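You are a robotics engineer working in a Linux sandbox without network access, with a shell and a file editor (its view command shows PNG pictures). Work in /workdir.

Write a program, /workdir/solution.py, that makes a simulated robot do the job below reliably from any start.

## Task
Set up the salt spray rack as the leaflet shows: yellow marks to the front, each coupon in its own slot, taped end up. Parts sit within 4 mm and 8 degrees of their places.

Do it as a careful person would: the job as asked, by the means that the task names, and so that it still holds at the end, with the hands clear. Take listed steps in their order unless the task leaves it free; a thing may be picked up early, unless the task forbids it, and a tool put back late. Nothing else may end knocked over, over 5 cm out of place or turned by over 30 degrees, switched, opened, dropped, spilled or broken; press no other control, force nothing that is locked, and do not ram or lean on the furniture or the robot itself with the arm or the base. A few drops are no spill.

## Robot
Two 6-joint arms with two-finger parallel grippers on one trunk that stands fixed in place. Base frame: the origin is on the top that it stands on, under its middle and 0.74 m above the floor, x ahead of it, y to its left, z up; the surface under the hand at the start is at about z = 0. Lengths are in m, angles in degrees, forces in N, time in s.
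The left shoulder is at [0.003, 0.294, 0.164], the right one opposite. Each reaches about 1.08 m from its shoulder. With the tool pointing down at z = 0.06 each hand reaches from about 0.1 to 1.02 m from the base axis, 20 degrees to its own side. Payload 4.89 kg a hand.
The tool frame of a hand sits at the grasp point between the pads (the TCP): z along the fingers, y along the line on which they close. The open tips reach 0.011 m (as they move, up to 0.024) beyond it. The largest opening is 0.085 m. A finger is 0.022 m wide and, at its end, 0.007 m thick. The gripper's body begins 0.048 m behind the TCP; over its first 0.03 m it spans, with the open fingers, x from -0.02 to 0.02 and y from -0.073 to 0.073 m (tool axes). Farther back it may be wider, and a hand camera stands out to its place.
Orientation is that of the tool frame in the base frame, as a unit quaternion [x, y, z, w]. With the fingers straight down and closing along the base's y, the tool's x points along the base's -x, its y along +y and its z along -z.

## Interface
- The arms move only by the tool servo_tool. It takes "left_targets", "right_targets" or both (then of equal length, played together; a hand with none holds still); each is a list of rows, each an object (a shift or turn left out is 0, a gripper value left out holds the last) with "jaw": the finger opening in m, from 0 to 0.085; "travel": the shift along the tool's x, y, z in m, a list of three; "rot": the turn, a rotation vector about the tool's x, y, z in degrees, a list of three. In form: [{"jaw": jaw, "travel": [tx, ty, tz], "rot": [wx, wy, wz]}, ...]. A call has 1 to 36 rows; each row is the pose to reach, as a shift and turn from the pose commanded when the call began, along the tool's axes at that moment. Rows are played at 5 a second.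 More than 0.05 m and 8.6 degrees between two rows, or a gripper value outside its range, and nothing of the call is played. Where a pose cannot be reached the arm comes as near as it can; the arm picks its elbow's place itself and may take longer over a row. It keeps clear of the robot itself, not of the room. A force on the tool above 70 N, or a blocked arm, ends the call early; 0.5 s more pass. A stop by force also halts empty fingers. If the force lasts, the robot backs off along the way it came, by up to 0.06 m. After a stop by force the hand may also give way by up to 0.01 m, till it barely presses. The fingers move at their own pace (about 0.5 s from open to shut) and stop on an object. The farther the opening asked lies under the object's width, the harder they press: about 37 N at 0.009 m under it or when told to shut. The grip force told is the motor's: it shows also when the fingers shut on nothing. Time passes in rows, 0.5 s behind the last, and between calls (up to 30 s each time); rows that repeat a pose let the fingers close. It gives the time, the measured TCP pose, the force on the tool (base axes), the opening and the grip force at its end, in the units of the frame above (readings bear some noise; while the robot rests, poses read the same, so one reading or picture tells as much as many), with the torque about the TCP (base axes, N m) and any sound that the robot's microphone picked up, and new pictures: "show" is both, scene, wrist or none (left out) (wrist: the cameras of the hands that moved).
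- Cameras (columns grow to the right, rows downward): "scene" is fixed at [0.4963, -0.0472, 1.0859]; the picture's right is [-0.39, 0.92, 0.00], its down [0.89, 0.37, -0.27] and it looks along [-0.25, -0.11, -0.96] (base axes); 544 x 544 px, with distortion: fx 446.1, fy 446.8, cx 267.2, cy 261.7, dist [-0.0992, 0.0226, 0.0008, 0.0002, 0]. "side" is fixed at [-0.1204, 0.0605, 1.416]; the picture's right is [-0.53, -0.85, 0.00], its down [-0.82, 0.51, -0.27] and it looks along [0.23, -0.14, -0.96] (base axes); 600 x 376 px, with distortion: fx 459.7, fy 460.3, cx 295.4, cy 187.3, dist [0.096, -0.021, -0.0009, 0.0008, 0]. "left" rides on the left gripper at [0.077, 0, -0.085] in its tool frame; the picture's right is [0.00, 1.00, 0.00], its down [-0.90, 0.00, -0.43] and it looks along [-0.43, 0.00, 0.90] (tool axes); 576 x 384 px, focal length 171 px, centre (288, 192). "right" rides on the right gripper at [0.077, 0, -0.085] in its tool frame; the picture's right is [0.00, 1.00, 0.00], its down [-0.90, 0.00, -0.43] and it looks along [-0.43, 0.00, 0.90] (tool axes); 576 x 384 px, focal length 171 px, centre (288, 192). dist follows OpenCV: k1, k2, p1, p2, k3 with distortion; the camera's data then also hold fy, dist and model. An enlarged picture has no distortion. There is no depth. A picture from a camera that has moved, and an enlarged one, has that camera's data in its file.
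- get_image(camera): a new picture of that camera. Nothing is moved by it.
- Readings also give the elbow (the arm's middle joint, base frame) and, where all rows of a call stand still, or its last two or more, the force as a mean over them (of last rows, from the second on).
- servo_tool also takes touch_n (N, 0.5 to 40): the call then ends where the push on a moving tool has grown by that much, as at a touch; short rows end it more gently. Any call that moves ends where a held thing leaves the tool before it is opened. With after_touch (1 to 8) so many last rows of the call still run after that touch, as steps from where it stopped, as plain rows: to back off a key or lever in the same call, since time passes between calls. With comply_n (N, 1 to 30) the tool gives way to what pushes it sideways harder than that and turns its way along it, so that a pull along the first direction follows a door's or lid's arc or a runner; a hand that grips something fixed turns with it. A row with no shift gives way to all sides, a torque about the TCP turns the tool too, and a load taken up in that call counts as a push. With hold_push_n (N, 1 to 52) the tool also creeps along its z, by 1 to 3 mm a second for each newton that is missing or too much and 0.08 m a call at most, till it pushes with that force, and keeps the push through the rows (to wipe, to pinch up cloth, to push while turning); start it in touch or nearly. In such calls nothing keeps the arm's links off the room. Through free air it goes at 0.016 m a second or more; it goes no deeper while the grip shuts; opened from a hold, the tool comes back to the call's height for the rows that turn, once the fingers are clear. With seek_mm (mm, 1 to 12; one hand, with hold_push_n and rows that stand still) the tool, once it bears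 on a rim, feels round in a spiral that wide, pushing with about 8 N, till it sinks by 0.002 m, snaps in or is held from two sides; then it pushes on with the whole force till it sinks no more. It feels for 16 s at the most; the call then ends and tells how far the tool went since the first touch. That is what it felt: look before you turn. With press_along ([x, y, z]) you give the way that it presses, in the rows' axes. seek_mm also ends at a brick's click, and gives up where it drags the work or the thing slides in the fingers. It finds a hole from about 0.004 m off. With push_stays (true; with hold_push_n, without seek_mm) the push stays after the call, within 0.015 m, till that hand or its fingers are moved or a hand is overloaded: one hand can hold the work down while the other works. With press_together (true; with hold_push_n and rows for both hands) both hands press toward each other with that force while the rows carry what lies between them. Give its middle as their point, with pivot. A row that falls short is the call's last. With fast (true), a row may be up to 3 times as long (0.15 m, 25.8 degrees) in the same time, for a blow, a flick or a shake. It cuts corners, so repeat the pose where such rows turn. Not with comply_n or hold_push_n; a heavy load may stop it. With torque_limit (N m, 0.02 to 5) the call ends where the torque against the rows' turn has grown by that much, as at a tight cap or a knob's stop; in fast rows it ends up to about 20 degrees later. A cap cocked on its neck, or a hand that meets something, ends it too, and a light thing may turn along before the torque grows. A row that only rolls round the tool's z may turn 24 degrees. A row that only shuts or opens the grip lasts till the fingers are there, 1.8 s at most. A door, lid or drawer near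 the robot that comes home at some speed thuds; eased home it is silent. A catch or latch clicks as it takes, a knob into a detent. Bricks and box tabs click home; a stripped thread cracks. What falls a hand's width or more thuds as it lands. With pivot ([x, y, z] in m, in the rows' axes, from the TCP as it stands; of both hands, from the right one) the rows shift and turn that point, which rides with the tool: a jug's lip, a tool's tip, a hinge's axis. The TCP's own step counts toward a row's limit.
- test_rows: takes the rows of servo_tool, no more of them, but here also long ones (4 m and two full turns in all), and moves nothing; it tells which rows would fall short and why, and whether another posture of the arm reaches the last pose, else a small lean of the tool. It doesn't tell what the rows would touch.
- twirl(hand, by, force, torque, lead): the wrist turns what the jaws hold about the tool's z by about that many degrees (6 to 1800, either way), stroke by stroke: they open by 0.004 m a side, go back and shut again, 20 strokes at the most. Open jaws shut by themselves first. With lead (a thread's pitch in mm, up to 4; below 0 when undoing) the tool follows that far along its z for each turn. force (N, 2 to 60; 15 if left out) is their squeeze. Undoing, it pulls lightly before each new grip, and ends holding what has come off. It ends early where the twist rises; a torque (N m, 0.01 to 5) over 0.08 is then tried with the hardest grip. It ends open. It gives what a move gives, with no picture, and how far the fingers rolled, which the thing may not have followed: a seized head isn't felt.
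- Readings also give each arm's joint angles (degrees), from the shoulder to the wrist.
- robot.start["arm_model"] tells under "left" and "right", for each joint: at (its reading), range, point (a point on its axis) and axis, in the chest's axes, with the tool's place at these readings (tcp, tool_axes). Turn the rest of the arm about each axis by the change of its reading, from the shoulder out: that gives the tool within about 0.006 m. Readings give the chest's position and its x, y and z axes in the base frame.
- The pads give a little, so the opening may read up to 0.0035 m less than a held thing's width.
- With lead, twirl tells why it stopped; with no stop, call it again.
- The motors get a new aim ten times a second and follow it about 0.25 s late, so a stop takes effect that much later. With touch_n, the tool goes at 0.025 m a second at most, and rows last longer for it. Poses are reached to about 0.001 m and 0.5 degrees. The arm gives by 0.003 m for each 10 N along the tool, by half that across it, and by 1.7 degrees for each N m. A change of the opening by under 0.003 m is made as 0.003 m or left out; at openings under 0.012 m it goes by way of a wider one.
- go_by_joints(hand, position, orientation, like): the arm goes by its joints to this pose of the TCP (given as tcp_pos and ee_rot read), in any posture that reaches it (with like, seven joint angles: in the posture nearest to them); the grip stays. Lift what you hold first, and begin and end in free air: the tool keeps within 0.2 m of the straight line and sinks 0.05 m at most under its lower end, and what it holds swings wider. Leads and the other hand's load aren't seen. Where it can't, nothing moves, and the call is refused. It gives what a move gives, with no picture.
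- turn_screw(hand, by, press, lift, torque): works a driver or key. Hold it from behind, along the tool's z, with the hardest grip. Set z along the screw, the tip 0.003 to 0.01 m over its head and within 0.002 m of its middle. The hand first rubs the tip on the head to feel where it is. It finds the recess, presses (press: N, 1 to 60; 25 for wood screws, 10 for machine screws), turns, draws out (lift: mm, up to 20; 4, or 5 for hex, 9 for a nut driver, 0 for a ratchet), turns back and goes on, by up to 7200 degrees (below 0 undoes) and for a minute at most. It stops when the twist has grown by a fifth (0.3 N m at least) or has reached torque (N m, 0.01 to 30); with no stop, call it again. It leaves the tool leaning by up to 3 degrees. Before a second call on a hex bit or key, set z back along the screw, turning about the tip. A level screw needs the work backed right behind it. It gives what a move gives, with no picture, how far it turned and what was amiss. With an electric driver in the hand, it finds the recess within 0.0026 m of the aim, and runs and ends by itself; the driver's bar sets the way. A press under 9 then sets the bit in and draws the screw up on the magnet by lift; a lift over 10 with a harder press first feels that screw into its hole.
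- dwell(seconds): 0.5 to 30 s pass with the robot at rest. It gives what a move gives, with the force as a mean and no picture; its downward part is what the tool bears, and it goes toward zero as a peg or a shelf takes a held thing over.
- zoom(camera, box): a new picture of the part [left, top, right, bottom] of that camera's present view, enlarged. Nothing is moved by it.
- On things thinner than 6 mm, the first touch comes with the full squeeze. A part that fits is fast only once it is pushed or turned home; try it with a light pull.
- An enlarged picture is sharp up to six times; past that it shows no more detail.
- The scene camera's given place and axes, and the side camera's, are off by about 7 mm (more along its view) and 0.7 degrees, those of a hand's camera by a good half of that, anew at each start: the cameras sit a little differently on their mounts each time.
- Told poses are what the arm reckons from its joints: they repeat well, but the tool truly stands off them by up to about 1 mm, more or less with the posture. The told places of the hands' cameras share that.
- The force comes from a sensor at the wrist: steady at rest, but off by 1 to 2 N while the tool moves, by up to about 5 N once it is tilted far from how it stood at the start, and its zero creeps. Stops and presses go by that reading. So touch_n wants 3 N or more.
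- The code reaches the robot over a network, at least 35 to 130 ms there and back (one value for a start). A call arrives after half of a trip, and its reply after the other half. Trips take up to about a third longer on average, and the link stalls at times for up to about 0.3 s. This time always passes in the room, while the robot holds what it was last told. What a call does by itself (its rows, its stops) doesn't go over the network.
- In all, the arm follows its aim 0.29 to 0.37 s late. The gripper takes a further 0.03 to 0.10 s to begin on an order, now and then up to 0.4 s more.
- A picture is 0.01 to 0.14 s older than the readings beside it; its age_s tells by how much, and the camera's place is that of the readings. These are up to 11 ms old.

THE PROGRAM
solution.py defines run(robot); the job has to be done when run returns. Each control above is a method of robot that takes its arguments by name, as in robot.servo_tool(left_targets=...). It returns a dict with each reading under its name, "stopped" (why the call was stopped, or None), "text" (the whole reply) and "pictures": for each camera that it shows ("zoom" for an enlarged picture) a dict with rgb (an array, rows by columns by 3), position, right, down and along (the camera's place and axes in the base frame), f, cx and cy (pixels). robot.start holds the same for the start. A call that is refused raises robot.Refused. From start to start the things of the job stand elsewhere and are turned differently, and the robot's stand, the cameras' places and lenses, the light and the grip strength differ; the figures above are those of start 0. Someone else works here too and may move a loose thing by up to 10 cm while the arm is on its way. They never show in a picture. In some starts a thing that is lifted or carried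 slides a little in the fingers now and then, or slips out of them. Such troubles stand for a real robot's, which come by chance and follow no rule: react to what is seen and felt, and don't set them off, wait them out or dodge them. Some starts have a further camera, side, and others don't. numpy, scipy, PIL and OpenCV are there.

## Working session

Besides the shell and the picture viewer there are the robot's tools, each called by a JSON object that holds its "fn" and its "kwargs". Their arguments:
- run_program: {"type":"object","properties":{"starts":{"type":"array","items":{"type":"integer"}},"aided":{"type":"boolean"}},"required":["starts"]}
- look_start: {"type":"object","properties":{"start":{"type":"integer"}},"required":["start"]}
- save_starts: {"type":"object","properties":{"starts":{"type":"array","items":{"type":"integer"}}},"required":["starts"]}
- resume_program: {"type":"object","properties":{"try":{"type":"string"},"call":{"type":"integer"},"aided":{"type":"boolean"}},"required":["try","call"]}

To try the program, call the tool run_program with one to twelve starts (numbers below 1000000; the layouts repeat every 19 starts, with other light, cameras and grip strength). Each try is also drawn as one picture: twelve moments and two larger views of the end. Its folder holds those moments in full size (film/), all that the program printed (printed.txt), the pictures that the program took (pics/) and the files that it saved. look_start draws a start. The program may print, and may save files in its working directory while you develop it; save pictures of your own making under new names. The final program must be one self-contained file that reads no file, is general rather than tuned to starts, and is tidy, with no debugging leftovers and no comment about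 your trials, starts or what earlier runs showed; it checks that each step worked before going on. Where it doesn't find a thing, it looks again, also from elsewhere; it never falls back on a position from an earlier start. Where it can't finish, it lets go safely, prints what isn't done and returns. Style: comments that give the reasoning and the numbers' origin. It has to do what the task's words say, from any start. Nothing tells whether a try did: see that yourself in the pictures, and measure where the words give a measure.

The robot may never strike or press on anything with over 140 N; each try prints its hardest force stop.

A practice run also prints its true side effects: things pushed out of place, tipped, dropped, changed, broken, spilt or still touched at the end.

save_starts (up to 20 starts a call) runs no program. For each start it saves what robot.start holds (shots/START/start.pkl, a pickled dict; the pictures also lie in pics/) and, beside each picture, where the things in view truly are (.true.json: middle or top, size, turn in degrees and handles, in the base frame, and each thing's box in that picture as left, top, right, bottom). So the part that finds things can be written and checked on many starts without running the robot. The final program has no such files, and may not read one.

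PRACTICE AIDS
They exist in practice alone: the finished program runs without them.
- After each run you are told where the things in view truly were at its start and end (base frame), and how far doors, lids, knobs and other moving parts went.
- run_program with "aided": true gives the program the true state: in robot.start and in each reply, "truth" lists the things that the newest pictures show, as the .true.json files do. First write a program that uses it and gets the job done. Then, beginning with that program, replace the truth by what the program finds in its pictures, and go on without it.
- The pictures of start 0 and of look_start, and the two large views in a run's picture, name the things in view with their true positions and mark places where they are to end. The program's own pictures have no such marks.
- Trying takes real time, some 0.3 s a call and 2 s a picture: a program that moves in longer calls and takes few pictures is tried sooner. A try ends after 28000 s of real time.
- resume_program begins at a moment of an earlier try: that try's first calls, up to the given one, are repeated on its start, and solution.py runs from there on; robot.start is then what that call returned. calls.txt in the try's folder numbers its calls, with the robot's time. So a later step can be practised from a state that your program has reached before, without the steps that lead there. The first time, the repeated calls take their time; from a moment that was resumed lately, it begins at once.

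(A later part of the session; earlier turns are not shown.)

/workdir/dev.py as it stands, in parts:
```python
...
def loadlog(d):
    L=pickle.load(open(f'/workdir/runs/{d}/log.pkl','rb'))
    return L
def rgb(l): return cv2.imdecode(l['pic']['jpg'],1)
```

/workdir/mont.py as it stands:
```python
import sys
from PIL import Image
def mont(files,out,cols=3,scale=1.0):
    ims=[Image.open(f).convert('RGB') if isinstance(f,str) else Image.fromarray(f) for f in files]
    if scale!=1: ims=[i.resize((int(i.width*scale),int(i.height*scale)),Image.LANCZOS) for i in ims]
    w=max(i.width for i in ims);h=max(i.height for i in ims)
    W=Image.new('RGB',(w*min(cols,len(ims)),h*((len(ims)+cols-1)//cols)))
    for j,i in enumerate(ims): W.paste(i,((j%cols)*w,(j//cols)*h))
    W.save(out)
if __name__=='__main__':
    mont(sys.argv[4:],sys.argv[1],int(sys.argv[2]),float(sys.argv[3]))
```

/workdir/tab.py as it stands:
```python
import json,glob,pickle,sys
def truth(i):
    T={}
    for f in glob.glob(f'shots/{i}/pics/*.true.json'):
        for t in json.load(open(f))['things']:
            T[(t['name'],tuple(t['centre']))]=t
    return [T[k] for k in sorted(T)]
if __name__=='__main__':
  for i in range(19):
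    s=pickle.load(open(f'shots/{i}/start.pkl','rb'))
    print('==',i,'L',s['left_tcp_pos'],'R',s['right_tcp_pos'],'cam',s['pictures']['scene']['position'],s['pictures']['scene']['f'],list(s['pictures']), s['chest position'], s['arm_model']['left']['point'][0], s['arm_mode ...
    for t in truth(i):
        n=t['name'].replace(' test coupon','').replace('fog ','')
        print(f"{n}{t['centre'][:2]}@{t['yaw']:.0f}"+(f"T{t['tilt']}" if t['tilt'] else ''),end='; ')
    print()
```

```bash
cd /workdir && cat src/50_arms.py src/55_plan.py
```

```text
# ------------------------------------------------------------------ moving the arms
class Trouble(Exception):
    """A step did not go as planned; the caller looks again and tries anew."""


class Arms:
    """The robot's latest readings, and poses turned into rows of servo_tool."""

    def __init__(self, robot):
        self.robot, self.state = robot, dict(robot.start)

    def call(self, name, **arguments):
        reply = getattr(self.robot, name)(**arguments)
        self.state.update(reply)
        return reply

    def tool(self, hand):
        R = Rotation.from_quat(self.state[hand + "_ee_rot"]).as_matrix()
        return pose(self.state[hand + "_tcp_pos"], R)

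    def joints(self, hand):
        return np.delete(np.array(self.state[hand + "_joint angles"], float), 2)

    def jaw(self, hand):
        return float(np.clip(self.state[hand + "_gripper_width"], 0, OPEN))

    def force(self, hand):
        return np.array(self.state[hand + "_contact_force"], float)

    def follow(self, hand, poses, step=0.045, rest=0, **options):
        """Plays a path of closely spaced poses; returns why it was stopped, or None.

        Rows are picked from it as far apart as `step` (m) and the turn that goes
        with it (8 degrees for 45 mm) allow; `rest` rows let the arm come to rest."""
        poses = np.asarray(poses)
        while len(poses):
            D = inv(self.tool(hand)) @ poses
            moves = np.hstack([D[:, :3, 3], Rotation.from_matrix(D[:, :3, :3]).as_rotvec(degrees=True)])
            picked, last = [], np.zeros(6)
            for i, move in enumerate(moves):
                ahead = moves[min(i + 1, len(moves) - 1)] - last
                if i == len(moves) - 1 or max(norm(ahead[:3]), norm(ahead[3:]) * 0.045 / 8) > step:
                    picked.append(i)
                    last = move
                    if len(picked) == 36 - rest or norm(move[3:]) > 150:
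                        break
            poses = poses[picked[-1] + 1:]
            picked += picked[-1:] * (0 if len(poses) else rest)
            rows = [{"travel": moves[i, :3].tolist(), "rot": moves[i, 3:].tolist()} for i in picked]
            stopped = self.call("servo_tool", **{hand + "_targets": rows}, **options)["stopped"]
            if stopped:
                return stopped
        return None

    def line(self, hand, T, step=0.03, **options):
        now = self.tool(hand)
        far, turned = gap(now, T)
        n = int(4 * max(far, turned * 0.045 / 8) / step) + 1
        return self.follow(hand, [between(now, T, (i + 1) / n) for i in range(n)], step, **options)

    def settle(self, hand, T):
        """Goes straight to T and takes out what the move left over."""
        for _ in range(3):
            stopped = self.line(hand, T, 0.02, rest=2)
            far, turned = gap(self.tool(hand), T)
            if stopped or (far < 0.0004 and turned < 0.2):
                break
        return stopped

    def set_jaw(self, hand, jaw):
        self.call("servo_tool", **{hand + "_targets": [{"jaw": float(np.clip(jaw, 0, OPEN))}] * 2})


# ------------------------------------------------------------------ planning
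# Gaps that the robot's own guard keeps, over and above the model of its body
# (probed with test_rows): to the same arm, to the other arm and to the mast.
GUARD_SELF, GUARD_OTHER, GUARD_MAST = 0.025, 0.033, 0.008
# Hands travel above this height, which clears whatever stands loose on the table
# (79 mm at most), so that it does not matter if something has been moved there.
LOOSE_TOP = 0.082
# How far the farthest part of the arm moves for a degree of each joint, in m.
SWEEP = np.radians([0.8, 0.8, 0.6, 0.3, 0.27, 0.12])


def stretch(a, b, step=0.012):
    return np.linspace(a, b, int(norm((b - a) * SWEEP) / step) + 2)


class Space:
    """Where one arm may be, with a given jaw opening and load.

    `walls` are the far, left and right one; `load` are spheres in the tool frame;
    `neighbour` is the posture of the other arm, or None if that is still to be chosen."""

    def __init__(self, hand, jaw, solids, walls, neighbour=None, load=None):
        self.hand, self.solids, self.walls, self.load = hand, solids, walls, load
        self.spheres = hand_spheres(jaw)
        idle = other(hand)
        foot = ARM_FOOT * MIRROR[idle]
        body = [FOOT[idle], drum(0.07, 0.06, 0.23, *foot[:2])]
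        if neighbour is not None:
            T, links = skeleton(idle, neighbour)
            body += [rod(a, b, r) for (a, b), r in zip(links[0], LINK_RADII)]
            body += [box(-0.02, 0.02, -0.08, 0.08, -0.1, 0.024).moved(T[0]),
                     box(-0.06, 0.105, -0.035, 0.035, -0.15, -0.074).moved(T[0])]
        self.body = ([s.moved(np.eye(4), GUARD_OTHER) for s in body]
                     + [s.moved(np.eye(4), GUARD_MAST) for s in MAST])

    def to_things(self, P, r, floor=0.0):
        far, left, right = self.walls
        booth = np.min([P[..., 2] - floor, far - P[..., 0], left - P[..., 1], P[..., 1] - right], 0) - r
        return np.minimum(clearance(self.solids, P, r), booth.min(1))

    def gaps(self, Q, floor=0.0):
        """For each posture the room of hand and of arm to things, and of both to the robot."""
        T, links = skeleton(self.hand, Q)
        H, hand_r = carried(T, self.spheres)
        L, link_r = link_spheres(links)
        wrist = LINK_OF >= 5
        body = np.min([clearance(self.body, H, hand_r), clearance(self.body, L, link_r),
                       to_links(links, (0, 1, 2, 4), H, hand_r) - GUARD_SELF,
                       to_links(links, (0, 1, 2), L[:, wrist], link_r[wrist]) - GUARD_SELF], 0)
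        # The model is the rougher the farther from the pads: 2 mm more for the hand, 6 for the arm.
        hand = self.to_things(H, hand_r + 0.002 * (np.arange(len(hand_r)) >= PADS), floor)
        if self.load is not None:
            C, load_r = carried(T, self.load)
            hand = np.minimum(hand, self.to_things(C, load_r, floor))
            body = np.min([body, clearance(self.body, C, load_r) + GUARD_MAST,
                           to_links(links, (0, 1, 2, 4), C, load_r) - 0.01], 0)
        return np.stack([hand, self.to_things(L, link_r + 0.006), body], 1)

    def room(self, paths):
        """The least room along each of some short paths of tool poses (n x m x 4 x 4)."""
        paths = np.asarray(paths)
        Q = solve_arm(self.hand, paths).reshape(len(paths), -1, 6)
        with np.errstate(invalid="ignore"):
            ok = np.all(np.abs(np.diff(Q, axis=1, prepend=Q[:, :1])) < 60, (1, 2))
        least = np.full(len(paths), -1.0)
        if ok.any():
            least[ok] = (self.gaps(Q[ok].reshape(-1, 6)) + [0, 0, 0.002]).reshape(ok.sum(), -1).min(1)
        return least

    def route(self, start, goal):
        """Postures that lead from start to goal, or None."""
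        ends = np.array([start, goal])
        at_ends = self.gaps(ends, LOOSE_TOP) - 0.001

        def free(a, b):
            # 20 mm of room, less only close to an end that has less itself.
            Q = stretch(a, b)
            away = norm((Q[:, None] - ends) * SWEEP)[..., None]
            need = np.minimum((at_ends + 0.05 * away).min(1), [0.02, 0.012, 0.004])
            return np.all(self.gaps(Q, LOOSE_TOP) >= need)

        for height in (0, 0.08, 0.16, 0.28):
            raised = solve_arm(self.hand, shift(z=height) @ skeleton(self.hand, ends)[0])
            path = [start, *np.where(np.isnan(raised), ends, raised), goal]
            if all(free(a, b) for a, b in zip(path, path[1:])):
                break
        else:
            path = self.search(start, goal, free)
        if path is None:
            return None
        short = [0]
        while short[-1] < len(path) - 1:
            i = short[-1]
            short.append(next(j for j in range(len(path) - 1, i, -1) if j == i + 1 or free(path[i], path[j])))
        return [path[i] for i in short]

    def search(self, start, goal, free):
        """Grows a tree of free moves from each end until the two meet (RRT-Connect)."""
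        rng = np.random.default_rng(0)
        trees = [[[start]], [[goal]]]

        def nearest(tree, q):
            return tree[np.argmin(norm((np.array([branch[-1] for branch in tree]) - q) * SWEEP))]

        for i in range(1500):
            q = rng.uniform([-130, -50, 30, -40, 60, -165], [140, 60, 150, 40, 120, 165])
            q[3] += q[1] + q[2]  # the tool points roughly down
            grown, met = trees[i % 2], trees[1 - i % 2]
            branch = nearest(grown, q)
            q = branch[-1] + (q - branch[-1]) * min(1, rng.uniform(0.05, 0.4) / norm((q - branch[-1]) * SWEEP))
            if free(branch[-1], q):
                grown.append(branch + [q])
                if free(q, nearest(met, q)[-1]):
                    path = grown[-1] + nearest(met, q)[::-1]
                    return path[::-1] if i % 2 else path
        return None


def parking_postures():
    """Postures with the hand high up, in which an arm can wait."""
    return np.array([(q1, q2, q3, q2 + q3, 90, 0) for q1 in range(-120, 151, 15)
                     for q2, q3 in ((0, 50), (-20, 70), (-40, 90), (-20, 95), (15, 40))], float)
```

```bash
cd /workdir && cat aid1.py dev.py
```

```text
CAM = pose((0.077, 0, -0.085), np.array([[0, 1, 0], [-0.9026, 0, -0.4305], [-0.4305, 0, 0.9026]]).T)
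KINDS={'stand':STAND,'coupon':COUPON,'comb':COMB,'collector':COLLECTOR,'rest':REST,'funnel':FUNNEL,'base':BASE,'leaflet':LEAFLET}
def viewpose(X,dist,az,el,roll=0,off=8):
    a,e=np.radians(az),np.radians(el)
    d=np.array([np.cos(a)*np.cos(e),np.sin(a)*np.cos(e),-np.sin(e)]);right=np.array([-np.sin(a),np.cos(a),0])
    C=frame(np.array(X)-dist*d,d,right)@turn('z',roll)@turn('x',-off)
    return C@inv(CAM)
def crowding(room): return np.where(room>0.0012,3*np.maximum(0,1-room/0.004)+np.maximum(0,1-room/0.012),np.inf)
class Job:
    def __init__(s,robot):
        s.arms=Arms(robot);s.things=[];s.log=[];s.walls=(.69,.55,-.535);s.held={h:None for h in HANDS}
    def say(s,*a): print(f"{s.arms.state['time_s']:.1f}",*a,flush=True)
    def truth(s,r):
        for t in r.get('truth',[]):
            k=[k for k in KINDS if k in t['name']][0];name=t['name'].split()[0] if k=='coupon' else k
            c=np.array(t['centre']);T=flat(*c[:2],t['yaw'],t['foot_top_z'][0])
            same=[o for o in s.things if o.name==name];n=2 if k in('comb','collector','funnel') else 1
            near=min(same,key=lambda o:norm(o.c[:2]-c[:2])) if same else None
            if near is None or (len(same)<n and norm(near.c-c)>.02): near=Thing(KINDS[k],T,name);near.c=c;near.done=False;s.things.append(near)
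            hold=[h for h in HANDS if s.held[h] and s.held[h][0].name==name]
            if hold and n==2:
                oth=[o for o in same if o is not s.held[hold[0]][0]][0];near=oth if norm(oth.c-c)<.005 else s.held[hold[0]][0]
            if norm(near.c-c)>.003 and not(hold and near is s.held[hold[0]][0]): s.say('MOVED',name,near.c,c,t['yaw'],t['tilt'])
            near.c=c;near.t=t
            if not near.done: near.T=T
    def shoot(s,h,X,k,tag):
        if X is None: b=k
        else:
            d=apply(inv(s.arms.tool(h)@CAM),X);u,v=288+170.7*d[0]/d[2],192+170.7*d[1]/d[2]
            w,hh=288/k,192/k;u=np.clip(u,w,576-w);v=np.clip(v,hh,384-hh);b=[int(u-w),int(v-hh),int(u+w),int(v+hh)]
        r=s.arms.robot.zoom(camera=h,box=b);p=dict(r['pictures']['zoom']);p['jpg']=cv2.imencode('.png',p.pop('rgb'))[1]
        s.log.append(dict(hand=h,T=s.arms.tool(h),w=s.arms.jaw(h),q={a:s.arms.joints(a) for a in HANDS},pic=p,tag=tag,truth=r.get('truth'),time=s.arms.state['time_s']));s.truth(r)
    def space(s,h,jaw=None,skip=(),extra=(),neighbour=True,load=None):
        held=[v[0] for v in s.held.values() if v]
        sol=[x for o in s.things if o not in skip and o not in held for x in o.solids()]+list(extra)
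        return Space(h,s.arms.jaw(h) if jaw is None else jaw,sol,s.walls,s.arms.joints(other(h)) if neighbour else None,load)
    def travel(s,h,q):
        load=None
        if s.held[h]:
            o,H=s.held[h];load=np.column_stack([apply(H,o.kind.spheres[:,:3]),o.kind.spheres[:,3]])
        path=s.space(h,load=load).route(s.arms.joints(h),q)
        if path is None: raise Trouble('no route')
        Ts=skeleton(h,np.vstack([stretch(a,b,.004)[1:] for a,b in zip(path,path[1:])]))[0]
        st=s.arms.follow(h,Ts,rest=2)
        g=gap(s.arms.tool(h),Ts[-1])
        if st or g[0]>.005: s.say('travel',st,g,len(path),s.arms.state['stopped'],s.arms.tool(h)[:3,3],{k:v for k,v in s.arms.state.items() if 'sound' in k});raise Trouble('travel')
    def clear_way(s,h,poses):
        Q=solve_arm(h,np.array(poses));Q=Q[~np.isnan(Q[:,0])];Q=np.vstack([stretch(a,b,.1) for a,b in zip(Q,Q[1:])]+[Q])
        idle=other(h);now=s.arms.joints(idle)
        def room(q): return Space(h,OPEN,[],s.walls,q).gaps(Q)[:,2]
        best=room(None);want=np.minimum(best,.03)
        lack=lambda q:np.max(want-room(q))
        if lack(now)<.005: return
        P=parking_postures();P[:,5]=now[5]
        P=P[(s.space(idle).gaps(P)>[.02,.012,.005]).all(1)]
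        P=P[np.argsort(norm((P-now)*SWEEP))]
        q=min(P,key=lambda q:max(lack(q),.002));s.say('park',idle,q,lack(q))
        s.travel(idle,q)
    def backoff(s,T):
        return min(.15,max(.05,(.11-apply(T,[0,0,.02])[2])/max(-T[2,2],.1)))
    def ends(s,h,o,T,g,place,rise):
        Ts=[T@a@g.T for a in o.kind.alike]
        out=[[A@shift(z=-k*s.backoff(A)) for k in(1,.5,.2,.08,0)] for A in Ts]
        up=[[pose(k*rise)@A for k in(0,.15,.4,1)] for A in Ts]
        r=s.space(h,g.width+(.009 if place else .014),skip=[o],neighbour=False,extra=[x.moved(T) for x in o.kind.solids]).room(out)
        ok=r>0
        if ok.any(): r[ok]=np.minimum(r[ok],s.space(h,g.width,skip=[o],neighbour=False).room(np.array(up)[ok]))
        return Ts,crowding(r)
    def plan(s,o,G):
        best=(np.inf,)
        for g in sorted(o.kind.grasps,key=lambda g:g.cost):
            if g.cost>=best[0]: break
            for h in HANDS:
                A,a=s.ends(h,o,o.T,g,False,UP*(.105-o.T[2,3]))
                if not np.isfinite(a.min()): continue
                B,b=s.ends(h,o,G,g,True,G[:3,2]*max(.03,.11-G[2,3]))
                if not np.isfinite(b.min()): continue
                qa,qb=solve_arm(h,np.array(A)),solve_arm(h,np.array(B))
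                c=g.cost+a[:,None]+b[None]+np.nan_to_num(.5*norm((qa[:,None]-qb[None])*SWEEP)+.2*norm((qa-s.arms.joints(h))*SWEEP)[:,None])
                i,j=np.unravel_index(c.argmin(),c.shape)
                if c[i,j]<best[0]: best=(c[i,j],h,g,A[i],B[j],o,G)
        return best
    def inhand(s,h,tag):
        o,H=s.held[h];mid=[0,0,o.t['size'][2]/2 if 0 else {'comb':.013,'coupon':.0375,'collector':.0375,'funnel':.036}[o.kind.name]]
        X=apply(s.arms.tool(h)@H,mid);s.shoot(h,X,2.2,tag+':'+o.name)
        d=apply(inv(s.arms.tool(h)),o.c)-apply(H,mid)
        s.say('  ',tag,'in hand',(d*1e3).round(1),'tilt',o.t['tilt'],round(angle((s.arms.tool(h)@H)[:3,2],UP)),'yaw',o.t['yaw'],round(yaw_of(s.arms.tool(h)@H)),'jaw',s.arms.jaw(h),s.arms.state[h+'_grasp_force'],s.arms.force(h))
        if norm(d)>.03: raise Trouble('lost')
        if norm(d)>.002: s.held[h]=(o,pose(d)@H);s.say('SLID')
    def transfer(s,c,h,g,A,B,o,G):
        a=s.arms;s.say('transfer',o.name,h,round(c,2),'tool z',A[:3,2].round(2),B[:3,2].round(2))
        hover=A@shift(z=-s.backoff(A));rise=G[:3,2]*max(.03,.11-G[2,3])
        s.clear_way(h,[hover,A,pose(UP*.1)@A,pose(rise)@B,B,B@shift(z=-s.backoff(B))])
        a.set_jaw(h,min(OPEN,g.width+.014));T0=o.T.copy()
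        s.travel(h,solve_arm(h,hover)[0]);s.shoot(h,None,[0,0,576,384],'wide:'+o.name);s.shoot(h,o.c,3,'hover:'+o.name)
        if gap(T0,o.T)[0]>.003: return
        st=a.line(h,A@shift(z=-.035),rest=2);s.shoot(h,o.c,2,'near:'+o.name)
        if gap(T0,o.T)[0]>.003: a.line(h,hover);return
        a.settle(h,A@shift(z=-.035));st=st or a.line(h,A,.005,touch_n=8);
        if st: s.say('descent',a.state['stopped'],a.tool(h)[:3,3],a.state['text'].split('chest axes')[1]);a.line(h,hover);raise Trouble('descent')
        a.settle(h,A);s.shoot(h,o.c,2,'around:'+o.name)
        if gap(T0,o.T)[0]>.003: a.line(h,hover);return
        a.set_jaw(h,g.width-.012);s.say('  grip',a.jaw(h),a.state[h+'_grasp_force'],a.force(h))
        s.held[h]=(o,inv(g.T));s.inhand(h,'grip')
        try:
            st=a.line(h,pose(UP*.02)@A,.01) or a.line(h,pose(UP*(.105-T0[2,3]))@A,rest=2)
            if st: s.say('lift',a.state['stopped'],a.tool(h)[:3,3],a.state['text'].split('chest axes')[1]);raise Trouble('lift')
            s.inhand(h,'lift')
            s.travel(h,solve_arm(h,pose(rise)@B)[0]);s.inhand(h,'over')
            Gs=B@inv(g.T);depth={'comb':.007,'coupon':.021,'collector':.016,'funnel':.027}[o.kind.name]
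            at=lambda d:Gs@shift(z=d)@inv(s.held[h][1])
            if a.settle(h,at(depth+.015)): s.say('pre',a.state['stopped'],a.tool(h)[:3,3],a.state['text'].split('chest axes')[1]);raise Trouble('pre')
            s.inhand(h,'pre');a.settle(h,at(depth+.004));f0=a.force(h)
            st=a.line(h,at(-.002),.002,touch_n=8)
            s.say('  insert',st and st[:60],(apply(inv(at(0)),a.tool(h)[:3,3])*1e3).round(1),a.force(h)-f0)
            s.inhand(h,'in')
        except Trouble as e:
            s.say('DROPPED?',e);a.call('dwell',seconds=2);s.truth(a.robot.get_image(camera='scene'));s.shoot(h,None,[0,0,576,384],'drop:'+o.name);s.held[h]=None
            s.say('DROP',o.t,'tool',a.tool(h)[:3,3]);o.done=True;o.T=flat(*o.c[:2],o.t['yaw']);a.set_jaw(h,OPEN);a.line(h,shift(z=.05)@a.tool(h))
            n=0
            for az in (0,90,-90,180,45,-45):
                q=solve_arm(h,viewpose(o.c,.27,az,72))
                if n<3 and not np.isnan(q).any() and (s.space(h).gaps(q)>[.02,.012,.003]).all():
                    s.travel(h,q[0]);s.shoot(h,o.c,2.5,'fallen:'+o.name);n+=1
            return
        a.set_jaw(h,g.width+.009);s.held[h]=None;o.T=Gs;o.done=True
        T=a.tool(h);a.line(h,T@shift(z=-s.backoff(T)),rest=2);s.shoot(h,o.c,2.5,'placed:'+o.name)
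        B0=[x for x in s.things if x.name=='base'][0];s.say('  placed',(apply(inv(B0.T),o.c)*1e3).round(1),o.t['tilt'],o.t['yaw']-B0.t['yaw'])
    def run(s):
        a=s.arms;s.truth(a.robot.start)
        for h in HANDS: a.line(h,shift(z=.38-a.tool(h)[2,3])@a.tool(h))
        for h,y in (('left',.3),('left',.05),('right',-.05),('right',-.35)):
            for az,x,z in((0,.33,.42),(180,.25,.42)):
                T=shift(x,y,z)@turn('z',az*(1 if h=='left' else 1)*.5*(1 if h=='left' else -1))@DOWN;q=solve_arm(h,T)
                if np.isnan(q).any() or s.space(h,neighbour=False).gaps(q).min()<.005: s.say('skip view',h,y,az);continue
                try: s.clear_way(h,[T]);s.travel(h,q[0])
                except Trouble as e: s.say(e);continue
                if az==0:
                    s.shoot(h,None,[0,0,320,213],'survey');s.shoot(h,None,[256,0,576,213],'survey')
                s.shoot(h,None,[0,0,576,384],'surveywide')
            r=[o for o in s.things if o.name=='rest']
            if r: x=r[0].c;s.walls=(x[0]+.33,x[1]+.945,x[1]-.375)
        s.say([o.name for o in s.things])
        base=[o for o in s.things if o.name=='base'][0]
        slot=lambda x,k:shift(x*POCKET_X,.03*k-.0036,.024)@turn('x',-20)
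        steps=[[('comb',shift(x*POCKET_X,0,.018)) for x in(-1,1)],[('red',slot(-1,1)),('purple',slot(1,1))],[('black',slot(-1,0)),('nickel',slot(1,0))],[('brass',slot(-1,-1)),('green',slot(1,-1))],
               [('collector',shift(x*SOCKET_X,0,.018)) for x in(-1,1)],[('funnel',shift(x*SOCKET_X,0,.066)) for x in(-1,1)]]
        for step in steps:
            if step[0][0] not in('comb','collector','funnel'): step=[x for x in step if any(o.name=='comb' and norm(apply(inv(base.T),o.c)[:2]-[x[1][0,3],0])<.005 for o in s.things)]
            if step and step[0][0]=='funnel': step=[x for x in step if any(o.name=='collector' and norm(apply(inv(base.T),o.c)[:2]-[x[1][0,3],0])<.005 for o in s.things)]
            for _ in range(5):
                if not step: break
                P=[(s.plan(o,base.T@G),i) for i,(n,G) in enumerate(step) for o in s.things if o.name==n and not o.done]
                if not P: break
                p,i=min(P,key=lambda p:p[0][0])
                if len(p)==1: s.say('NO PLAN',[n for n,_ in step]);break
                try: s.transfer(*p)
                except Trouble as e: s.say('TROUBLE',e);s.held={h:None for h in HANDS}
                if p[5].done: step.pop(i)
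def run(robot):
    import pickle,traceback
    np.set_printoptions(precision=4,suppress=True)
    j=Job(robot)
    try: j.run()
    except Exception: traceback.print_exc()
    pickle.dump(j.log,open('log.pkl','wb'))
import pickle,numpy as np,cv2,json,glob
from PIL import Image
from scipy.spatial.transform import Rotation as Ro
from mont import mont
from tab import truth
np.set_printoptions(precision=4,suppress=True,linewidth=160)
def start(i): return pickle.load(open(f'/workdir/shots/{i}/start.pkl','rb'))
def proj(p,X):
    X=np.asarray(X,float);d=X-p['position']
    z=d@p['along'];x=d@p['right']/z;y=d@p['down']/z
    if p.get('dist') is not None:
        k1,k2,p1,p2,k3=p['dist'];r=x*x+y*y;g=1+r*(k1+r*(k2+r*k3))
        x,y=x*g+2*p1*x*y+p2*(r+2*x*x),y*g+p1*(r+2*y*y)+2*p2*x*y
    return np.stack([p['cx']+p['f']*x,p['cy']+p.get('fy',p['f'])*y],-1),z
def ortho(p,z=0,x0=-0.25,x1=0.9,y0=-1.0,y1=1.0,res=0.002):
    xs=np.arange(x1,x0,-res);ys=np.arange(y1,y0,-res)
    X=np.stack(np.broadcast_arrays(xs[:,None],ys[None],z),-1)
    uv,d=proj(p,X);uv[d<0.01]=-9
    return cv2.remap(p['rgb'],uv[...,0].astype('f')-.5,uv[...,1].astype('f')-.5,cv2.INTER_LINEAR)
def loadpic(f):
    p=json.load(open(f.replace('.png','.json')));p={k:(np.array(v) if isinstance(v,list) else v) for k,v in p.items()};p['rgb']=np.array(Image.open(f).convert('RGB'));return p
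def plane(p,T,x0,x1,y0,y1,res,grid=0.01):
    xs=np.arange(x0,x1,res);ys=np.arange(y1,y0,-res)
    X=np.stack(np.broadcast_arrays(xs[None],ys[:,None],0.),-1)@T[:3,:3].T+T[:3,3]
    uv,d=proj(p,X);uv[d<0.01]=-9
    im=cv2.remap(p['rgb'],uv[...,0].astype('f')-.5,uv[...,1].astype('f')-.5,cv2.INTER_CUBIC)
    im=np.clip(im*1.5,0,255).astype('u1')
    if grid:
      for x in np.arange(np.ceil(x0/grid),x1/grid)*grid:
        c=int(round((x-x0)/res));im[:8,c:c+1]=(255,255,0);im[::6,c:c+1]=(255,255,0);cv2.putText(im,f'{x*1000:.0f}',(c+2,18),0,.33,(255,255,255))
      for y in np.arange(np.ceil(y0/grid),y1/grid)*grid:
        c=int(round((y1-y)/res));im[c:c+1,:8]=(255,255,0);im[c:c+1,::6]=(255,255,0);cv2.putText(im,f'{y*1000:.0f}',(2,c-2),0,.33,(255,255,255))
    return im
def loadlog(d):
    L=pickle.load(open(f'/workdir/runs/{d}/log.pkl','rb'))
    return L
def rgb(l): return cv2.imdecode(l['pic']['jpg'],1)
```

```bash
cd /workdir && cat mont.py tab.py fitdims.py fake.py why.py; ls runs; ls shots/3 shots/3/pics; python3 -c "
from dev import *
L=loadlog('006_start1')
for i,l in enumerate(L): print(i,l['hand'],l['tag'],l['T'][:3,3].round(2),round(l['pic']['f']),rgb(l).shape,end=' | ')
print(L[0]['truth'][:3])
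"
```

```text
import sys
from PIL import Image
def mont(files,out,cols=3,scale=1.0):
    ims=[Image.open(f).convert('RGB') if isinstance(f,str) else Image.fromarray(f) for f in files]
    if scale!=1: ims=[i.resize((int(i.width*scale),int(i.height*scale)),Image.LANCZOS) for i in ims]
    w=max(i.width for i in ims);h=max(i.height for i in ims)
    W=Image.new('RGB',(w*min(cols,len(ims)),h*((len(ims)+cols-1)//cols)))
    for j,i in enumerate(ims): W.paste(i,((j%cols)*w,(j//cols)*h))
    W.save(out)
if __name__=='__main__':
    mont(sys.argv[4:],sys.argv[1],int(sys.argv[2]),float(sys.argv[3]))
import json,glob,pickle,sys
def truth(i):
    T={}
    for f in glob.glob(f'shots/{i}/pics/*.true.json'):
        for t in json.load(open(f))['things']:
            T[(t['name'],tuple(t['centre']))]=t
    return [T[k] for k in sorted(T)]
if __name__=='__main__':
  for i in range(19):
    s=pickle.load(open(f'shots/{i}/start.pkl','rb'))
    print('==',i,'L',s['left_tcp_pos'],'R',s['right_tcp_pos'],'cam',s['pictures']['scene']['position'],s['pictures']['scene']['f'],list(s['pictures']), s['chest position'], s['arm_model']['left']['point'][0], s['arm_model']['right']['point'][0])
    for t in truth(i):
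        n=t['name'].replace(' test coupon','').replace('fog ','')
        print(f"{n}{t['centre'][:2]}@{t['yaw']:.0f}"+(f"T{t['tilt']}" if t['tilt'] else ''),end='; ')
    print()
from dev import *
import sys
exec(open('src/10_geom.py').read())
CAM=pose((0.077,0,-0.085),np.array([[0,1,0],[-0.9026,0,-0.4305],[-0.4305,0,0.9026]]).T)
RED=(1,0,0);BLU=(0,0,1)
def seg(a,b,out,ch,n):
    t=(np.arange(n)+.5)/n*.9+.05;a,b=np.array(a,float),np.array(b,float)
    return [(a+s*(b-a),unit(b-a),np.array(out,float),ch) for s in t]
def rect(cx,cy,hx,hy,z,sg,ch,nx,ny):
    return seg((cx-hx,cy-hy,z),(cx+hx,cy-hy,z),(0,-sg,0),ch,nx)+seg((cx-hx,cy+hy,z),(cx+hx,cy+hy,z),(0,sg,0),ch,nx)+seg((cx-hx,cy-hy,z),(cx-hx,cy+hy,z),(-sg,0,0),ch,ny)+seg((cx+hx,cy-hy,z),(cx+hx,cy+hy,z),(sg,0,0),ch,ny)
def circ(cx,cy,r,z,sg,ch,n):
    return [(np.array([cx+r*np.cos(a),cy+r*np.sin(a),z]),np.array([-np.sin(a),np.cos(a),0]),sg*np.array([np.cos(a),np.sin(a),0]),ch) for a in np.arange(n)*2*np.pi/n]
def pack(E): return [np.array([e[i] for e in E],float) for i in range(4)]
def cam(l,E,mode):
    p=l['pic']
    C=pose(p['position'],np.column_stack([p['right'],p['down'],p['along']])) if mode=='cam' else l['T']@CAM
    return C@small(E)
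def pr(l,C,X):
    d=apply(inv(C),X);p=l['pic'];return d[:,:2]/d[:,2:]*p['f']+[p['cx']-.5,p['cy']-.5]
def measure(l,C,T,M,rng):
    P,D,O,ch=M;X=apply(T,P);uv=pr(l,C,X);t=unit(pr(l,C,apply(T,P+1e-4*D))-uv);n=t[:,::-1]*[1,-1]
    n*=np.sign(np.sum(n*(pr(l,C,apply(T,P+1e-4*O))-uv),1))[:,None]
    dist=norm(X-C[:3,3]).mean();R=max(2,rng*l['pic']['f']/dist)
    s=np.arange(-np.ceil(R)-1,np.ceil(R)+1.01,.5);im=cv2.GaussianBlur(l['pic']['rgb'].astype('f'),(0,0),.7)
    pro=0
    for k in(-2,0,2):
        G=(uv[:,None]+s[None,:,None]*n[:,None]+k*t[:,None]).astype('f');pro=pro+np.sum(cv2.remap(im,G[...,0],G[...,1],cv2.INTER_LINEAR)*ch[:,None],-1)/3
    g=pro[:,:-2]-pro[:,2:];s=s[1:-1];pk=(g[:,1:-1]>=g[:,:-2])&(g[:,1:-1]>g[:,2:])
    sc=np.where(pk,np.sqrt(np.maximum(g[:,1:-1],0))*np.exp(-.5*(s[1:-1]/R*1.3)**2),0);j=sc.argmax(1)+1;i=np.arange(len(j))
    a,b,c=g[i,j-1],g[i,j],g[i,j+1];o=s[j]+.25*(a-c)/np.minimum(a-2*b+c,-1e-6)
    ok=(b>2.5)&(sc.max(1)>0)&(uv>8).all(1)&(uv<[568,376]).all(1)
    return uv+o[:,None]*n,n,ok
def solve(L,model,d0,T0,E0,mode,freeE,free,sched,show=None,hideout=None):
    d=dict(d0);E=np.array(E0,float);T=T0.copy()
    for it,rng in enumerate(sched):
        M=pack(model(d));obs=[measure(l,cam(l,E,mode),T,M,rng) for l in L]
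        fr=free if rng<0.003 else []
        def un(x):
            dd=dict(d);dd.update({k:d[k]+v for k,v in zip(fr,x[9:])})
            return T@flat(x[0],x[1],np.degrees(x[2])),E+x[3:9]*freeE,dd
        def res(x):
            Tt,Ee,dd=un(x);X=apply(Tt,pack(model(dd))[0])
            return np.concatenate([np.sum((pr(l,cam(l,Ee,mode),X)-q)*n,1)[ok]*200/l['pic']['f'] for l,(q,n,ok) in zip(L,obs)]+[x*5])
        r=least_squares(res,np.zeros(9+len(fr)),loss='cauchy',f_scale=max(rng*150,.15),x_scale=1e-3,max_nfev=15);T,E,d=un(r.x)
    print(mode,'med',np.median(np.abs(r.fun)).round(3),'T',T[:2,3],round(yaw_of(T),2),'E',E[:3]*1e3,np.degrees(E[3:]));print({k:round(float(v)*1e3,2) for k,v in d.items()})
    per=[]
    for l,(q,n,ok) in zip(L,obs):
        C=cam(l,E,mode);P=pack(model(d))[0]
        if ok.sum()<20: continue
        rr=least_squares(lambda x:np.sum((pr(l,C,apply(shift(x[0],x[1])@T,P))-q)*n,1)[ok],[0,0],loss='cauchy',f_scale=.5,x_scale=1e-3);per.append(rr.x*1e3)
    print('per view offsets',np.round(per,2).tolist(),np.std(per,0))
    if show:
        ims=[]
        for l in L:
            im=cv2.resize(np.clip(l['pic']['rgb']*1.3,0,255).astype('u1'),None,fx=1.4,fy=1.4,interpolation=cv2.INTER_CUBIC)
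            for u in (pr(l,cam(l,E,mode),apply(T,pack(model(d))[0]))+.5)*1.4-.5: cv2.circle(im,tuple((u*16).astype(int)),12,(255,0,255),-1,cv2.LINE_AA,4)
            ims.append(im)
        mont([ims[i] for i in show],'v/a.png',2)
    return T,E,d
def base(d):
    E=rect(0,d['sy'],d['shx'],d['shy'],d['z'],-1,BLU,40,2)
    for s in(-1,1):
        E+=circ(s*d['cx'],d['cy'],d['ro'],d['cz'],1,RED,30)+circ(s*d['cx'],d['cy'],d['ri'],d['cz']-d['cc'],-1,RED,30)
        E+=rect(s*d['px'],d['py'],d['pox'],d['poy'],d['pz'],1,RED,10,14)+rect(s*d['px'],d['py'],d['pix'],d['piy'],d['pz'],-1,RED,10,14)
    return E
L=pickle.load(open('runs/003_start12/e1.pkl','rb'))
g=lambda t:[l for l in L if l['tag'].startswith(t)]
if __name__=='__main__':
    d=dict(sy=-.0615,shx=.152,shy=.0025,z=.014,cx=.128,cy=0,ro=.022,ri=.017,cz=.034,cc=.002,px=.046,py=0,pox=.035,poy=.056,pix=.032,piy=.053,pz=.02)
    for mode in('tool','cam'):
        T,E,dd=solve(g('base'),base,d,flat(.254,.025,-89),np.zeros(6),mode,1,[k for k in d if k not in('cy','z')],[.012,.012,.008,.005,.004,.002,.002,.0015,.001],show=[1,2,7,10,16,19])
# a kinematic stand-in for the robot, to check plans without the simulator
from dev import *
import sys,time
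exec(open('solution.py').read())
class Fake:
    class Refused(Exception): pass
    def __init__(s,i):
        s.start=start(i);s.start['truth']=truth(i);s.st={k:v for k,v in s.start.items() if k not in('pictures','truth')};s.n=0
    def servo_tool(s,**k):
        s.n+=1
        for h in HANDS:
            if h+'_targets' in k:
                rows=k[h+'_targets'];assert len(rows)<=36
                T0=pose(s.st[h+'_tcp_pos'],Rotation.from_quat(s.st[h+'_ee_rot']).as_matrix());last=np.eye(4)
                for r in rows:
                    D=small([*r.get('travel',(0,0,0)),*np.radians(r.get('rot',(0,0,0)))]);g=gap(last,D);assert g[0]<=.05 and g[1]<=8.6,g;last=D
                    if 'jaw' in r: s.st[h+'_gripper_width']=r['jaw']
                T=T0@last;s.st[h+'_tcp_pos']=T[:3,3];s.st[h+'_ee_rot']=Rotation.from_matrix(T[:3,:3]).as_quat();q=solve_arm(h,T)[0];assert not np.isnan(q).any()
                s.st[h+'_joint angles']=np.insert(q,2,0);s.st['time_s']+=.5+len(rows)*.2
        return dict(s.st)
    def zoom(s,**k): return dict(pictures=dict(zoom=dict(rgb=np.zeros((4,4,3),'u1'))))
Job.inhand=lambda *a:None
for i in map(int,sys.argv[1:]):
    t=time.time();f=Fake(i);j=Job(f);L=[]
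    j.say=lambda *a:L.append(a)
    j.run();print(i,round(time.time()-t),f.n,round(f.st['time_s']),' '.join(f'{a[1][:4]}:{a[2][0]}{a[3]}' if a[0]=='transfer' else str(a) if a[0] in('NO PLAN','TROUBLE','skip view') else 'P' if a[0]=='park' else '' for a in L if a[0] in ('transfer','NO PLAN','TROUBLE','park','skip view')),flush=True)
from dev import *
import sys
exec(''.join(open(f'src/{f}.py').read() for f in('10_geom','20_kin','30_solids','40_parts','50_arms','55_plan')))
KINDS={'stand':STAND,'coupon':COUPON,'comb':COMB,'collector':COLLECTOR,'rest':REST,'funnel':FUNNEL,'base':BASE,'leaflet':LEAFLET}
def layout(i):
    W=[];rest=None
    for t in truth(i):
        k=[k for k in KINDS if k in t['name']][0]
        if k=='stand': continue
        W.append(Thing(KINDS[k],flat(*t['centre'][:2],t['yaw'],t['foot_top_z'][0]),t['name'].split()[0] if k=='coupon' else k))
        if k=='rest': rest=t['centre']
    c=[w.T for w in W if w.kind is COUPON];W.append(Thing(STAND,flat(*np.mean([x[:2,3] for x in c],0),yaw_of(c[0]))))
    rest={14:(.36,-.21),10:(.41,-.26)}.get(i,rest)
    return W,(rest[0]+.33,rest[1]+.96,rest[1]-.375)
def table(i,kind,T,gone=(),grasps=None):
    W,walls=layout(i);T=T(W) if callable(T) else T
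    sol=[s for w in W if w.name not in gone and norm(w.T[:3,3]-T[:3,3])>.003 for s in w.solids()]
    for h in HANDS:
        out=[]
        for name,g in grasps:
            for k,a in enumerate(kind.alike):
                A=T@a@g.T;Ts=np.array([A,A@shift(z=-.05),shift(z=.03)@A]);Q=solve_arm(h,Ts)
                if np.isnan(Q).any(): continue
                G=Space(h,g.width+.01,sol,walls).gaps(Q).min(0);out.append((G.min(),name,k,(G*1e3).round().tolist(),Q[0].round().tolist()))
        out.sort(key=lambda o:-o[0])
        for o in out[:3]: print('  ',h,*o[1:])
by=lambda n:(lambda W:[w for w in W if w.name==n][0].T)
if __name__=='__main__':
    CG=[(('e',p),Grasp((0,0,.062),.05,90,p,.013)) for p in range(-70,71,10)]+[(('f',p),Grasp((0,0,.064),.003,0,p,.01)) for p in range(-70,71,10)]
    for i in(2,9,16):
        print(i,'black');table(i,COUPON,by('black'),('red','purple','nickel'),CG)
    slot=lambda x,k:(lambda W:by('base')(W)@shift(x*POCKET_X,.03*k-.0036,.024)@turn('x',-20))
    for i,x,k in((17,-1,1),(17,-1,0),(17,-1,-1),(14,-1,1),(14,-1,0),(14,-1,-1),(14,1,1)):
        print(i,x,k);table(i,COUPON,slot(x,k),(),CG)
    MG=[((a,y,p),comb_grasp(a,y,p)) for a in(-.03,-.015,0,.015,.03) for y in(90,-90) for p in range(-45,46,15)]
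    for i in(14,17):
      for x in(-1,1):
        print(i,'comb',x);table(i,COMB,lambda W:by('base')(W)@shift(x*.044,0,.018),('comb',),MG)
002_start2
003_start12
004_start12
005_start12
005_start3
006_start0
006_start1
006_start10
006_start11
006_start13
006_start15
006_start18
006_start22
006_start4
006_start5
006_start6
006_start7
shots/3:
pics
start.pkl

shots/3/pics:
000_left.json
000_left.png
000_left.true.json
000_right.json
000_right.png
000_right.true.json
000_scene.json
000_scene.png
000_scene.true.json
000_side.json
000_side.png
000_side.true.json
0 left survey [0.33 0.3  0.42] 307 (384, 576, 3) | 1 left survey [0.33 0.3  0.42] 307 (384, 576, 3) | 2 left surveywide [0.33 0.3  0.42] 171 (384, 576, 3) | 3 left surveywide [0.25 0.3  0.42] 171 (384, 576, 3) | 4 left survey [0.33 0.05 0.42] 307 (384, 576, 3) | 5 left survey [0.33 0.05 0.42] 307 (384, 576, 3) | 6 left surveywide [0.33 0.05 0.42] 171 (384, 576, 3) | 7 left surveywide [0.25 0.05 0.42] 171 (384, 576, 3) | 8 right survey [ 0.33 -0.05  0.42] 307 (384, 576, 3) | 9 right survey [ 0.33 -0.05  0.42] 307 (384, 576, 3) | 10 right surveywide [ 0.33 -0.05  0.42] 171 (384, 576, 3) | 11 right survey [ 0.33 -0.35  0.42] 307 (384, 576, 3) | 12 right survey [ 0.33 -0.35  0.42] 307 (384, 576, 3) | 13 right surveywide [ 0.33 -0.35  0.42] 171 (384, 576, 3) | 14 right surveywide [ 0.25 -0.35  0.42] 171 (384, 576, 3) | 15 right wide:comb [ 0.45 -0.02  0.13] 171 (384, 576, 3) | 16 right hover:comb [ 0.45 -0.02  0.13] 512 (384, 576, 3) | 17 right near:comb [ 0.45 -0.02  0.07] 341 (384, 576, 3) | 18 right around:comb [ 0.45 -0.02  0.03] 341 (384, 576, 3) | 19 right grip:comb [ 0.45 -0.02  0.03] 374 (384, 576, 3) | 20 right lift:comb [ 0.45 -0.02  0.13] 374 (384, 576, 3) | 21 right over:comb [0.25 0.17 0.14] 374 (384, 576, 3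) | 22 right pre:comb [0.25 0.17 0.07] 374 (384, 576, 3) | 23 right in:comb [0.25 0.17 0.05] 374 (384, 576, 3) | 24 right placed:comb [0.25 0.17 0.13] 427 (384, 576, 3) | 25 left wide:comb [ 0.16 -0.04  0.13] 171 (384, 576, 3) | 26 left hover:comb [ 0.16 -0.04  0.13] 512 (384, 576, 3) | 27 left near:comb [ 0.16 -0.04  0.06] 341 (384, 576, 3) | 28 left around:comb [ 0.16 -0.04  0.03] 341 (384, 576, 3) | 29 left grip:comb [ 0.16 -0.04  0.03] 374 (384, 576, 3) | 30 left lift:comb [ 0.16 -0.04  0.14] 374 (384, 576, 3) | 31 left over:comb [0.17 0.19 0.14] 374 (384, 576, 3) | 32 left pre:comb [0.17 0.19 0.07] 374 (384, 576, 3) | 33 left in:comb [0.17 0.19 0.05] 374 (384, 576, 3) | 34 left placed:comb [0.17 0.19 0.13] 426 (384, 576, 3) | 35 left wide:red [0.36 0.41 0.13] 171 (384, 576, 3) | 36 left hover:red [0.36 0.41 0.13] 512 (384, 576, 3) | 37 left near:red [0.36 0.41 0.11] 341 (384, 576, 3) | 38 left around:red [0.36 0.41 0.07] 341 (384, 576, 3) | 39 left grip:red [0.36 0.41 0.08] 374 (384, 576, 3) | 40 left lift:red [0.36 0.41 0.18] 374 (384, 576, 3) | 41 left over:red [0.23 0.09 0.17] 374 (384, 576, 3) | 42 left pre:red [0.24 0.11 0.12] 374 (384, 576, 3) | 43 left in:red [0.24 0.12 0.09] 374 (384, 576, 3) | 44 left placed:red [0.24 0.1  0.14] 427 (384, 576, 3) | 45 left wide:purple [0.29 0.49 0.13] 171 (384, 576, 3) | 46 left hover:purple [0.29 0.49 0.13] 512 (384, 576, 3) | 47 left near:purple [0.29 0.49 0.11] 341 (384, 576, 3) | 48 left around:purple [0.29 0.49 0.07] 341 (384, 576, 3) | 49 left grip:purple [0.29 0.49 0.07] 374 (384, 576, 3) | 50 left lift:purple [0.29 0.49 0.17] 374 (384, 576, 3) | 51 left over:purple [0.15 0.12 0.17] 374 (384, 576, 3) | 52 left pre:purple [0.15 0.13 0.12] 374 (384, 576, 3) | 53 left in:purple [0.15 0.14 0.09] 374 (384, 576, 3) | 54 left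 placed:purple [0.15 0.13 0.14] 426 (384, 576, 3) | 55 left wide:nickel [0.36 0.57 0.13] 171 (384, 576, 3) | 56 left hover:nickel [0.36 0.57 0.13] 512 (384, 576, 3) | 57 left near:nickel [0.36 0.57 0.11] 341 (384, 576, 3) | 58 left around:nickel [0.36 0.57 0.07] 341 (384, 576, 3) | 59 left grip:nickel [0.36 0.57 0.07] 374 (384, 576, 3) | 60 left lift:nickel [0.36 0.57 0.17] 374 (384, 576, 3) | 61 left over:nickel [0.16 0.14 0.17] 374 (384, 576, 3) | 62 left pre:nickel [0.16 0.16 0.12] 374 (384, 576, 3) | 63 left in:nickel [0.16 0.17 0.09] 374 (384, 576, 3) | 64 left placed:nickel [0.16 0.16 0.13] 426 (384, 576, 3) | 65 left wide:black [0.3  0.58 0.13] 171 (384, 576, 3) | 66 left hover:black [0.3  0.58 0.13] 512 (384, 576, 3) | 67 left near:black [0.29 0.58 0.11] 341 (384, 576, 3) | 68 left around:black [0.29 0.58 0.07] 341 (384, 576, 3) | 69 left grip:black [0.29 0.58 0.07] 374 (384, 576, 3) | 70 left lift:black [0.3  0.58 0.17] 374 (384, 576, 3) | 71 left over:black [0.24 0.12 0.17] 374 (384, 576, 3) | 72 left pre:black [0.24 0.14 0.12] 374 (384, 576, 3) | 73 left in:black [0.25 0.15 0.09] 374 (384, 576, 3) | 74 left placed:black [0.24 0.13 0.13] 426 (384, 576, 3) | 75 right wide:green [0.29 0.41 0.13] 171 (384, 576, 3) | 76 right hover:green [0.29 0.41 0.13] 512 (384, 576, 3) | 77 right near:green [0.29 0.41 0.11] 341 (384, 576, 3) | 78 right around:green [0.29 0.41 0.07] 341 (384, 576, 3) | 79 right grip:green [0.29 0.41 0.07] 374 (384, 576, 3) | 80 right lift:green [0.29 0.41 0.18] 374 (384, 576, 3) | 81 right over:green [0.16 0.17 0.17] 374 (384, 576, 3) | 82 right pre:green [0.17 0.19 0.12] 374 (384, 576, 3) | 83 right in:green [0.17 0.2  0.09] 374 (384, 576, 3) | 84 right placed:green [0.17 0.19 0.13] 426 (384, 576, 3) | 85 left wide:brass [0.36 0.49 0.13] 171 (384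, 576, 3) | 86 left hover:brass [0.36 0.49 0.13] 512 (384, 576, 3) | 87 left near:brass [0.36 0.49 0.11] 341 (384, 576, 3) | 88 left around:brass [0.36 0.49 0.07] 341 (384, 576, 3) | 89 left grip:brass [0.36 0.49 0.07] 374 (384, 576, 3) | 90 left lift:brass [0.36 0.49 0.17] 374 (384, 576, 3) | 91 left over:brass [0.25 0.15 0.17] 374 (384, 576, 3) | 92 left pre:brass [0.25 0.17 0.12] 374 (384, 576, 3) | 93 left in:brass [0.25 0.18 0.09] 374 (384, 576, 3) | 94 left placed:brass [0.25 0.16 0.14] 426 (384, 576, 3) | 95 right wide:collector [ 0.59 -0.08  0.13] 171 (384, 576, 3) | 96 right hover:collector [ 0.59 -0.08  0.13] 512 (384, 576, 3) | 97 right near:collector [ 0.59 -0.08  0.11] 341 (384, 576, 3) | 98 right around:collector [ 0.59 -0.08  0.07] 341 (384, 576, 3) | 99 right grip:collector [ 0.59 -0.08  0.07] 377 (384, 576, 3) | 100 right lift:collector [ 0.59 -0.08  0.18] 377 (384, 576, 3) | 101 right over:collector [0.33 0.15 0.18] 377 (384, 576, 3) | 102 right pre:collector [0.33 0.15 0.12] 377 (384, 576, 3) | 103 right in:collector [0.33 0.15 0.09] 377 (384, 576, 3) | 104 right placed:collector [0.33 0.15 0.14] 426 (384, 576, 3) | 105 left wide:collector [ 0.13 -0.17  0.13] 171 (384, 576, 3) | 106 left hover:collector [ 0.13 -0.17  0.13] 512 (384, 576, 3) | 107 left near:collector [ 0.13 -0.17  0.11] 341 (384, 576, 3) | 108 left around:collector [ 0.13 -0.17  0.07] 341 (384, 576, 3) | 109 left grip:collector [ 0.13 -0.17  0.07] 377 (384, 576, 3) | 110 left lift:collector [ 0.13 -0.17  0.18] 377 (384, 576, 3) | 111 left over:collector [0.09 0.21 0.18] 377 (384, 576, 3) | 112 left pre:collector [0.09 0.21 0.12] 377 (384, 576, 3) | 113 left in:collector [0.09 0.21 0.09] 377 (384, 576, 3) | 114 left placed:collector [0.09 0.21 0.14] 426 (384, 576, 3) | 115 right wide:funnel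 [0.29 0.   0.13] 171 (384, 576, 3) | 116 right hover:funnel [0.29 0.   0.13] 512 (384, 576, 3) | 117 right near:funnel [0.29 0.01 0.11] 341 (384, 576, 3) | 118 right around:funnel [0.29 0.01 0.07] 341 (384, 576, 3) | 119 right grip:funnel [0.29 0.01 0.07] 377 (384, 576, 3) | 120 right lift:funnel [0.29 0.   0.18] 377 (384, 576, 3) | 121 right over:funnel [0.33 0.15 0.18] 377 (384, 576, 3) | 122 right pre:funnel [0.33 0.15 0.18] 377 (384, 576, 3) | 123 right in:funnel [0.33 0.15 0.14] 377 (384, 576, 3) | 124 right placed:funnel [0.33 0.15 0.19] 426 (384, 576, 3) | 125 left wide:funnel [ 0.19 -0.28  0.13] 171 (384, 576, 3) | 126 left hover:funnel [ 0.19 -0.28  0.13] 512 (384, 576, 3) | 127 left near:funnel [ 0.2  -0.28  0.11] 341 (384, 576, 3) | 128 left around:funnel [ 0.19 -0.28  0.07] 341 (384, 576, 3) | 129 left grip:funnel [ 0.19 -0.28  0.07] 377 (384, 576, 3) | 130 left lift:funnel [ 0.2  -0.28  0.18] 377 (384, 576, 3) | 131 left over:funnel [0.09 0.21 0.18] 377 (384, 576, 3) | 132 left pre:funnel [0.09 0.21 0.18] 377 (384, 576, 3) | 133 left in:funnel [0.09 0.21 0.14] 377 (384, 576, 3) | 134 left placed:funnel [0.09 0.21 0.19] 426 (384, 576, 3) | [{'name': 'salt rack base', 'centre': [0.21, 0.181, 0.017], 'size': [0.31, 0.13, 0.034], 'yaw': 165.0, 'tilt': 0, 'foot_top_z': [0.0, 0.034]}, {'name': 'brass test coupon', 'centre': [0.36, 0.491, 0.042], 'size': [0.05, 0.003, 0.075], 'yaw': -92.0, 'tilt': 0, 'foot_top_z': [0.004, 0.079]}, {'name': 'black test coupon', 'centre': [0.295, 0.576, 0.042], 'size': [0.05, 0.003, 0.075], 'yaw': -92.0, 'tilt': 0, 'foot_top_z': [0.004, 0.079]}]
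```

View /workdir/start0/pics/000_scene.png

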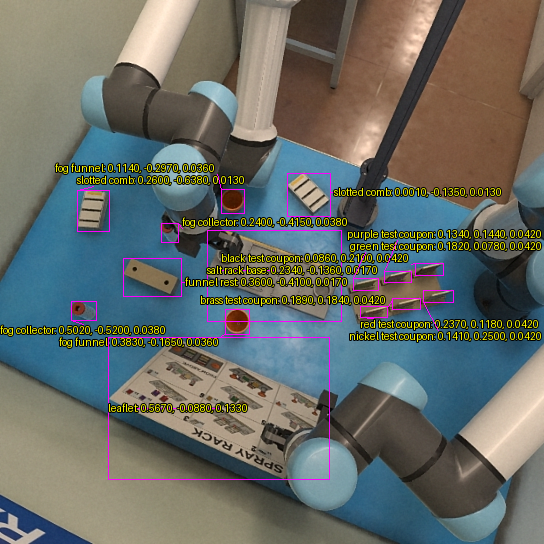

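```bash
cd /workdir && python3 -c "
from dev import *
L=loadlog('006_start1')
mont([rgb(L[i]) for i in (2,4,10,12,13,14)],'v/a.png',2)
mont([rgb(L[i]) for i in (16,18,20,22,36,38,40,42,96,100,116,120)],'v/b.png',3,0.8)
"
```

```text
(no output)
```

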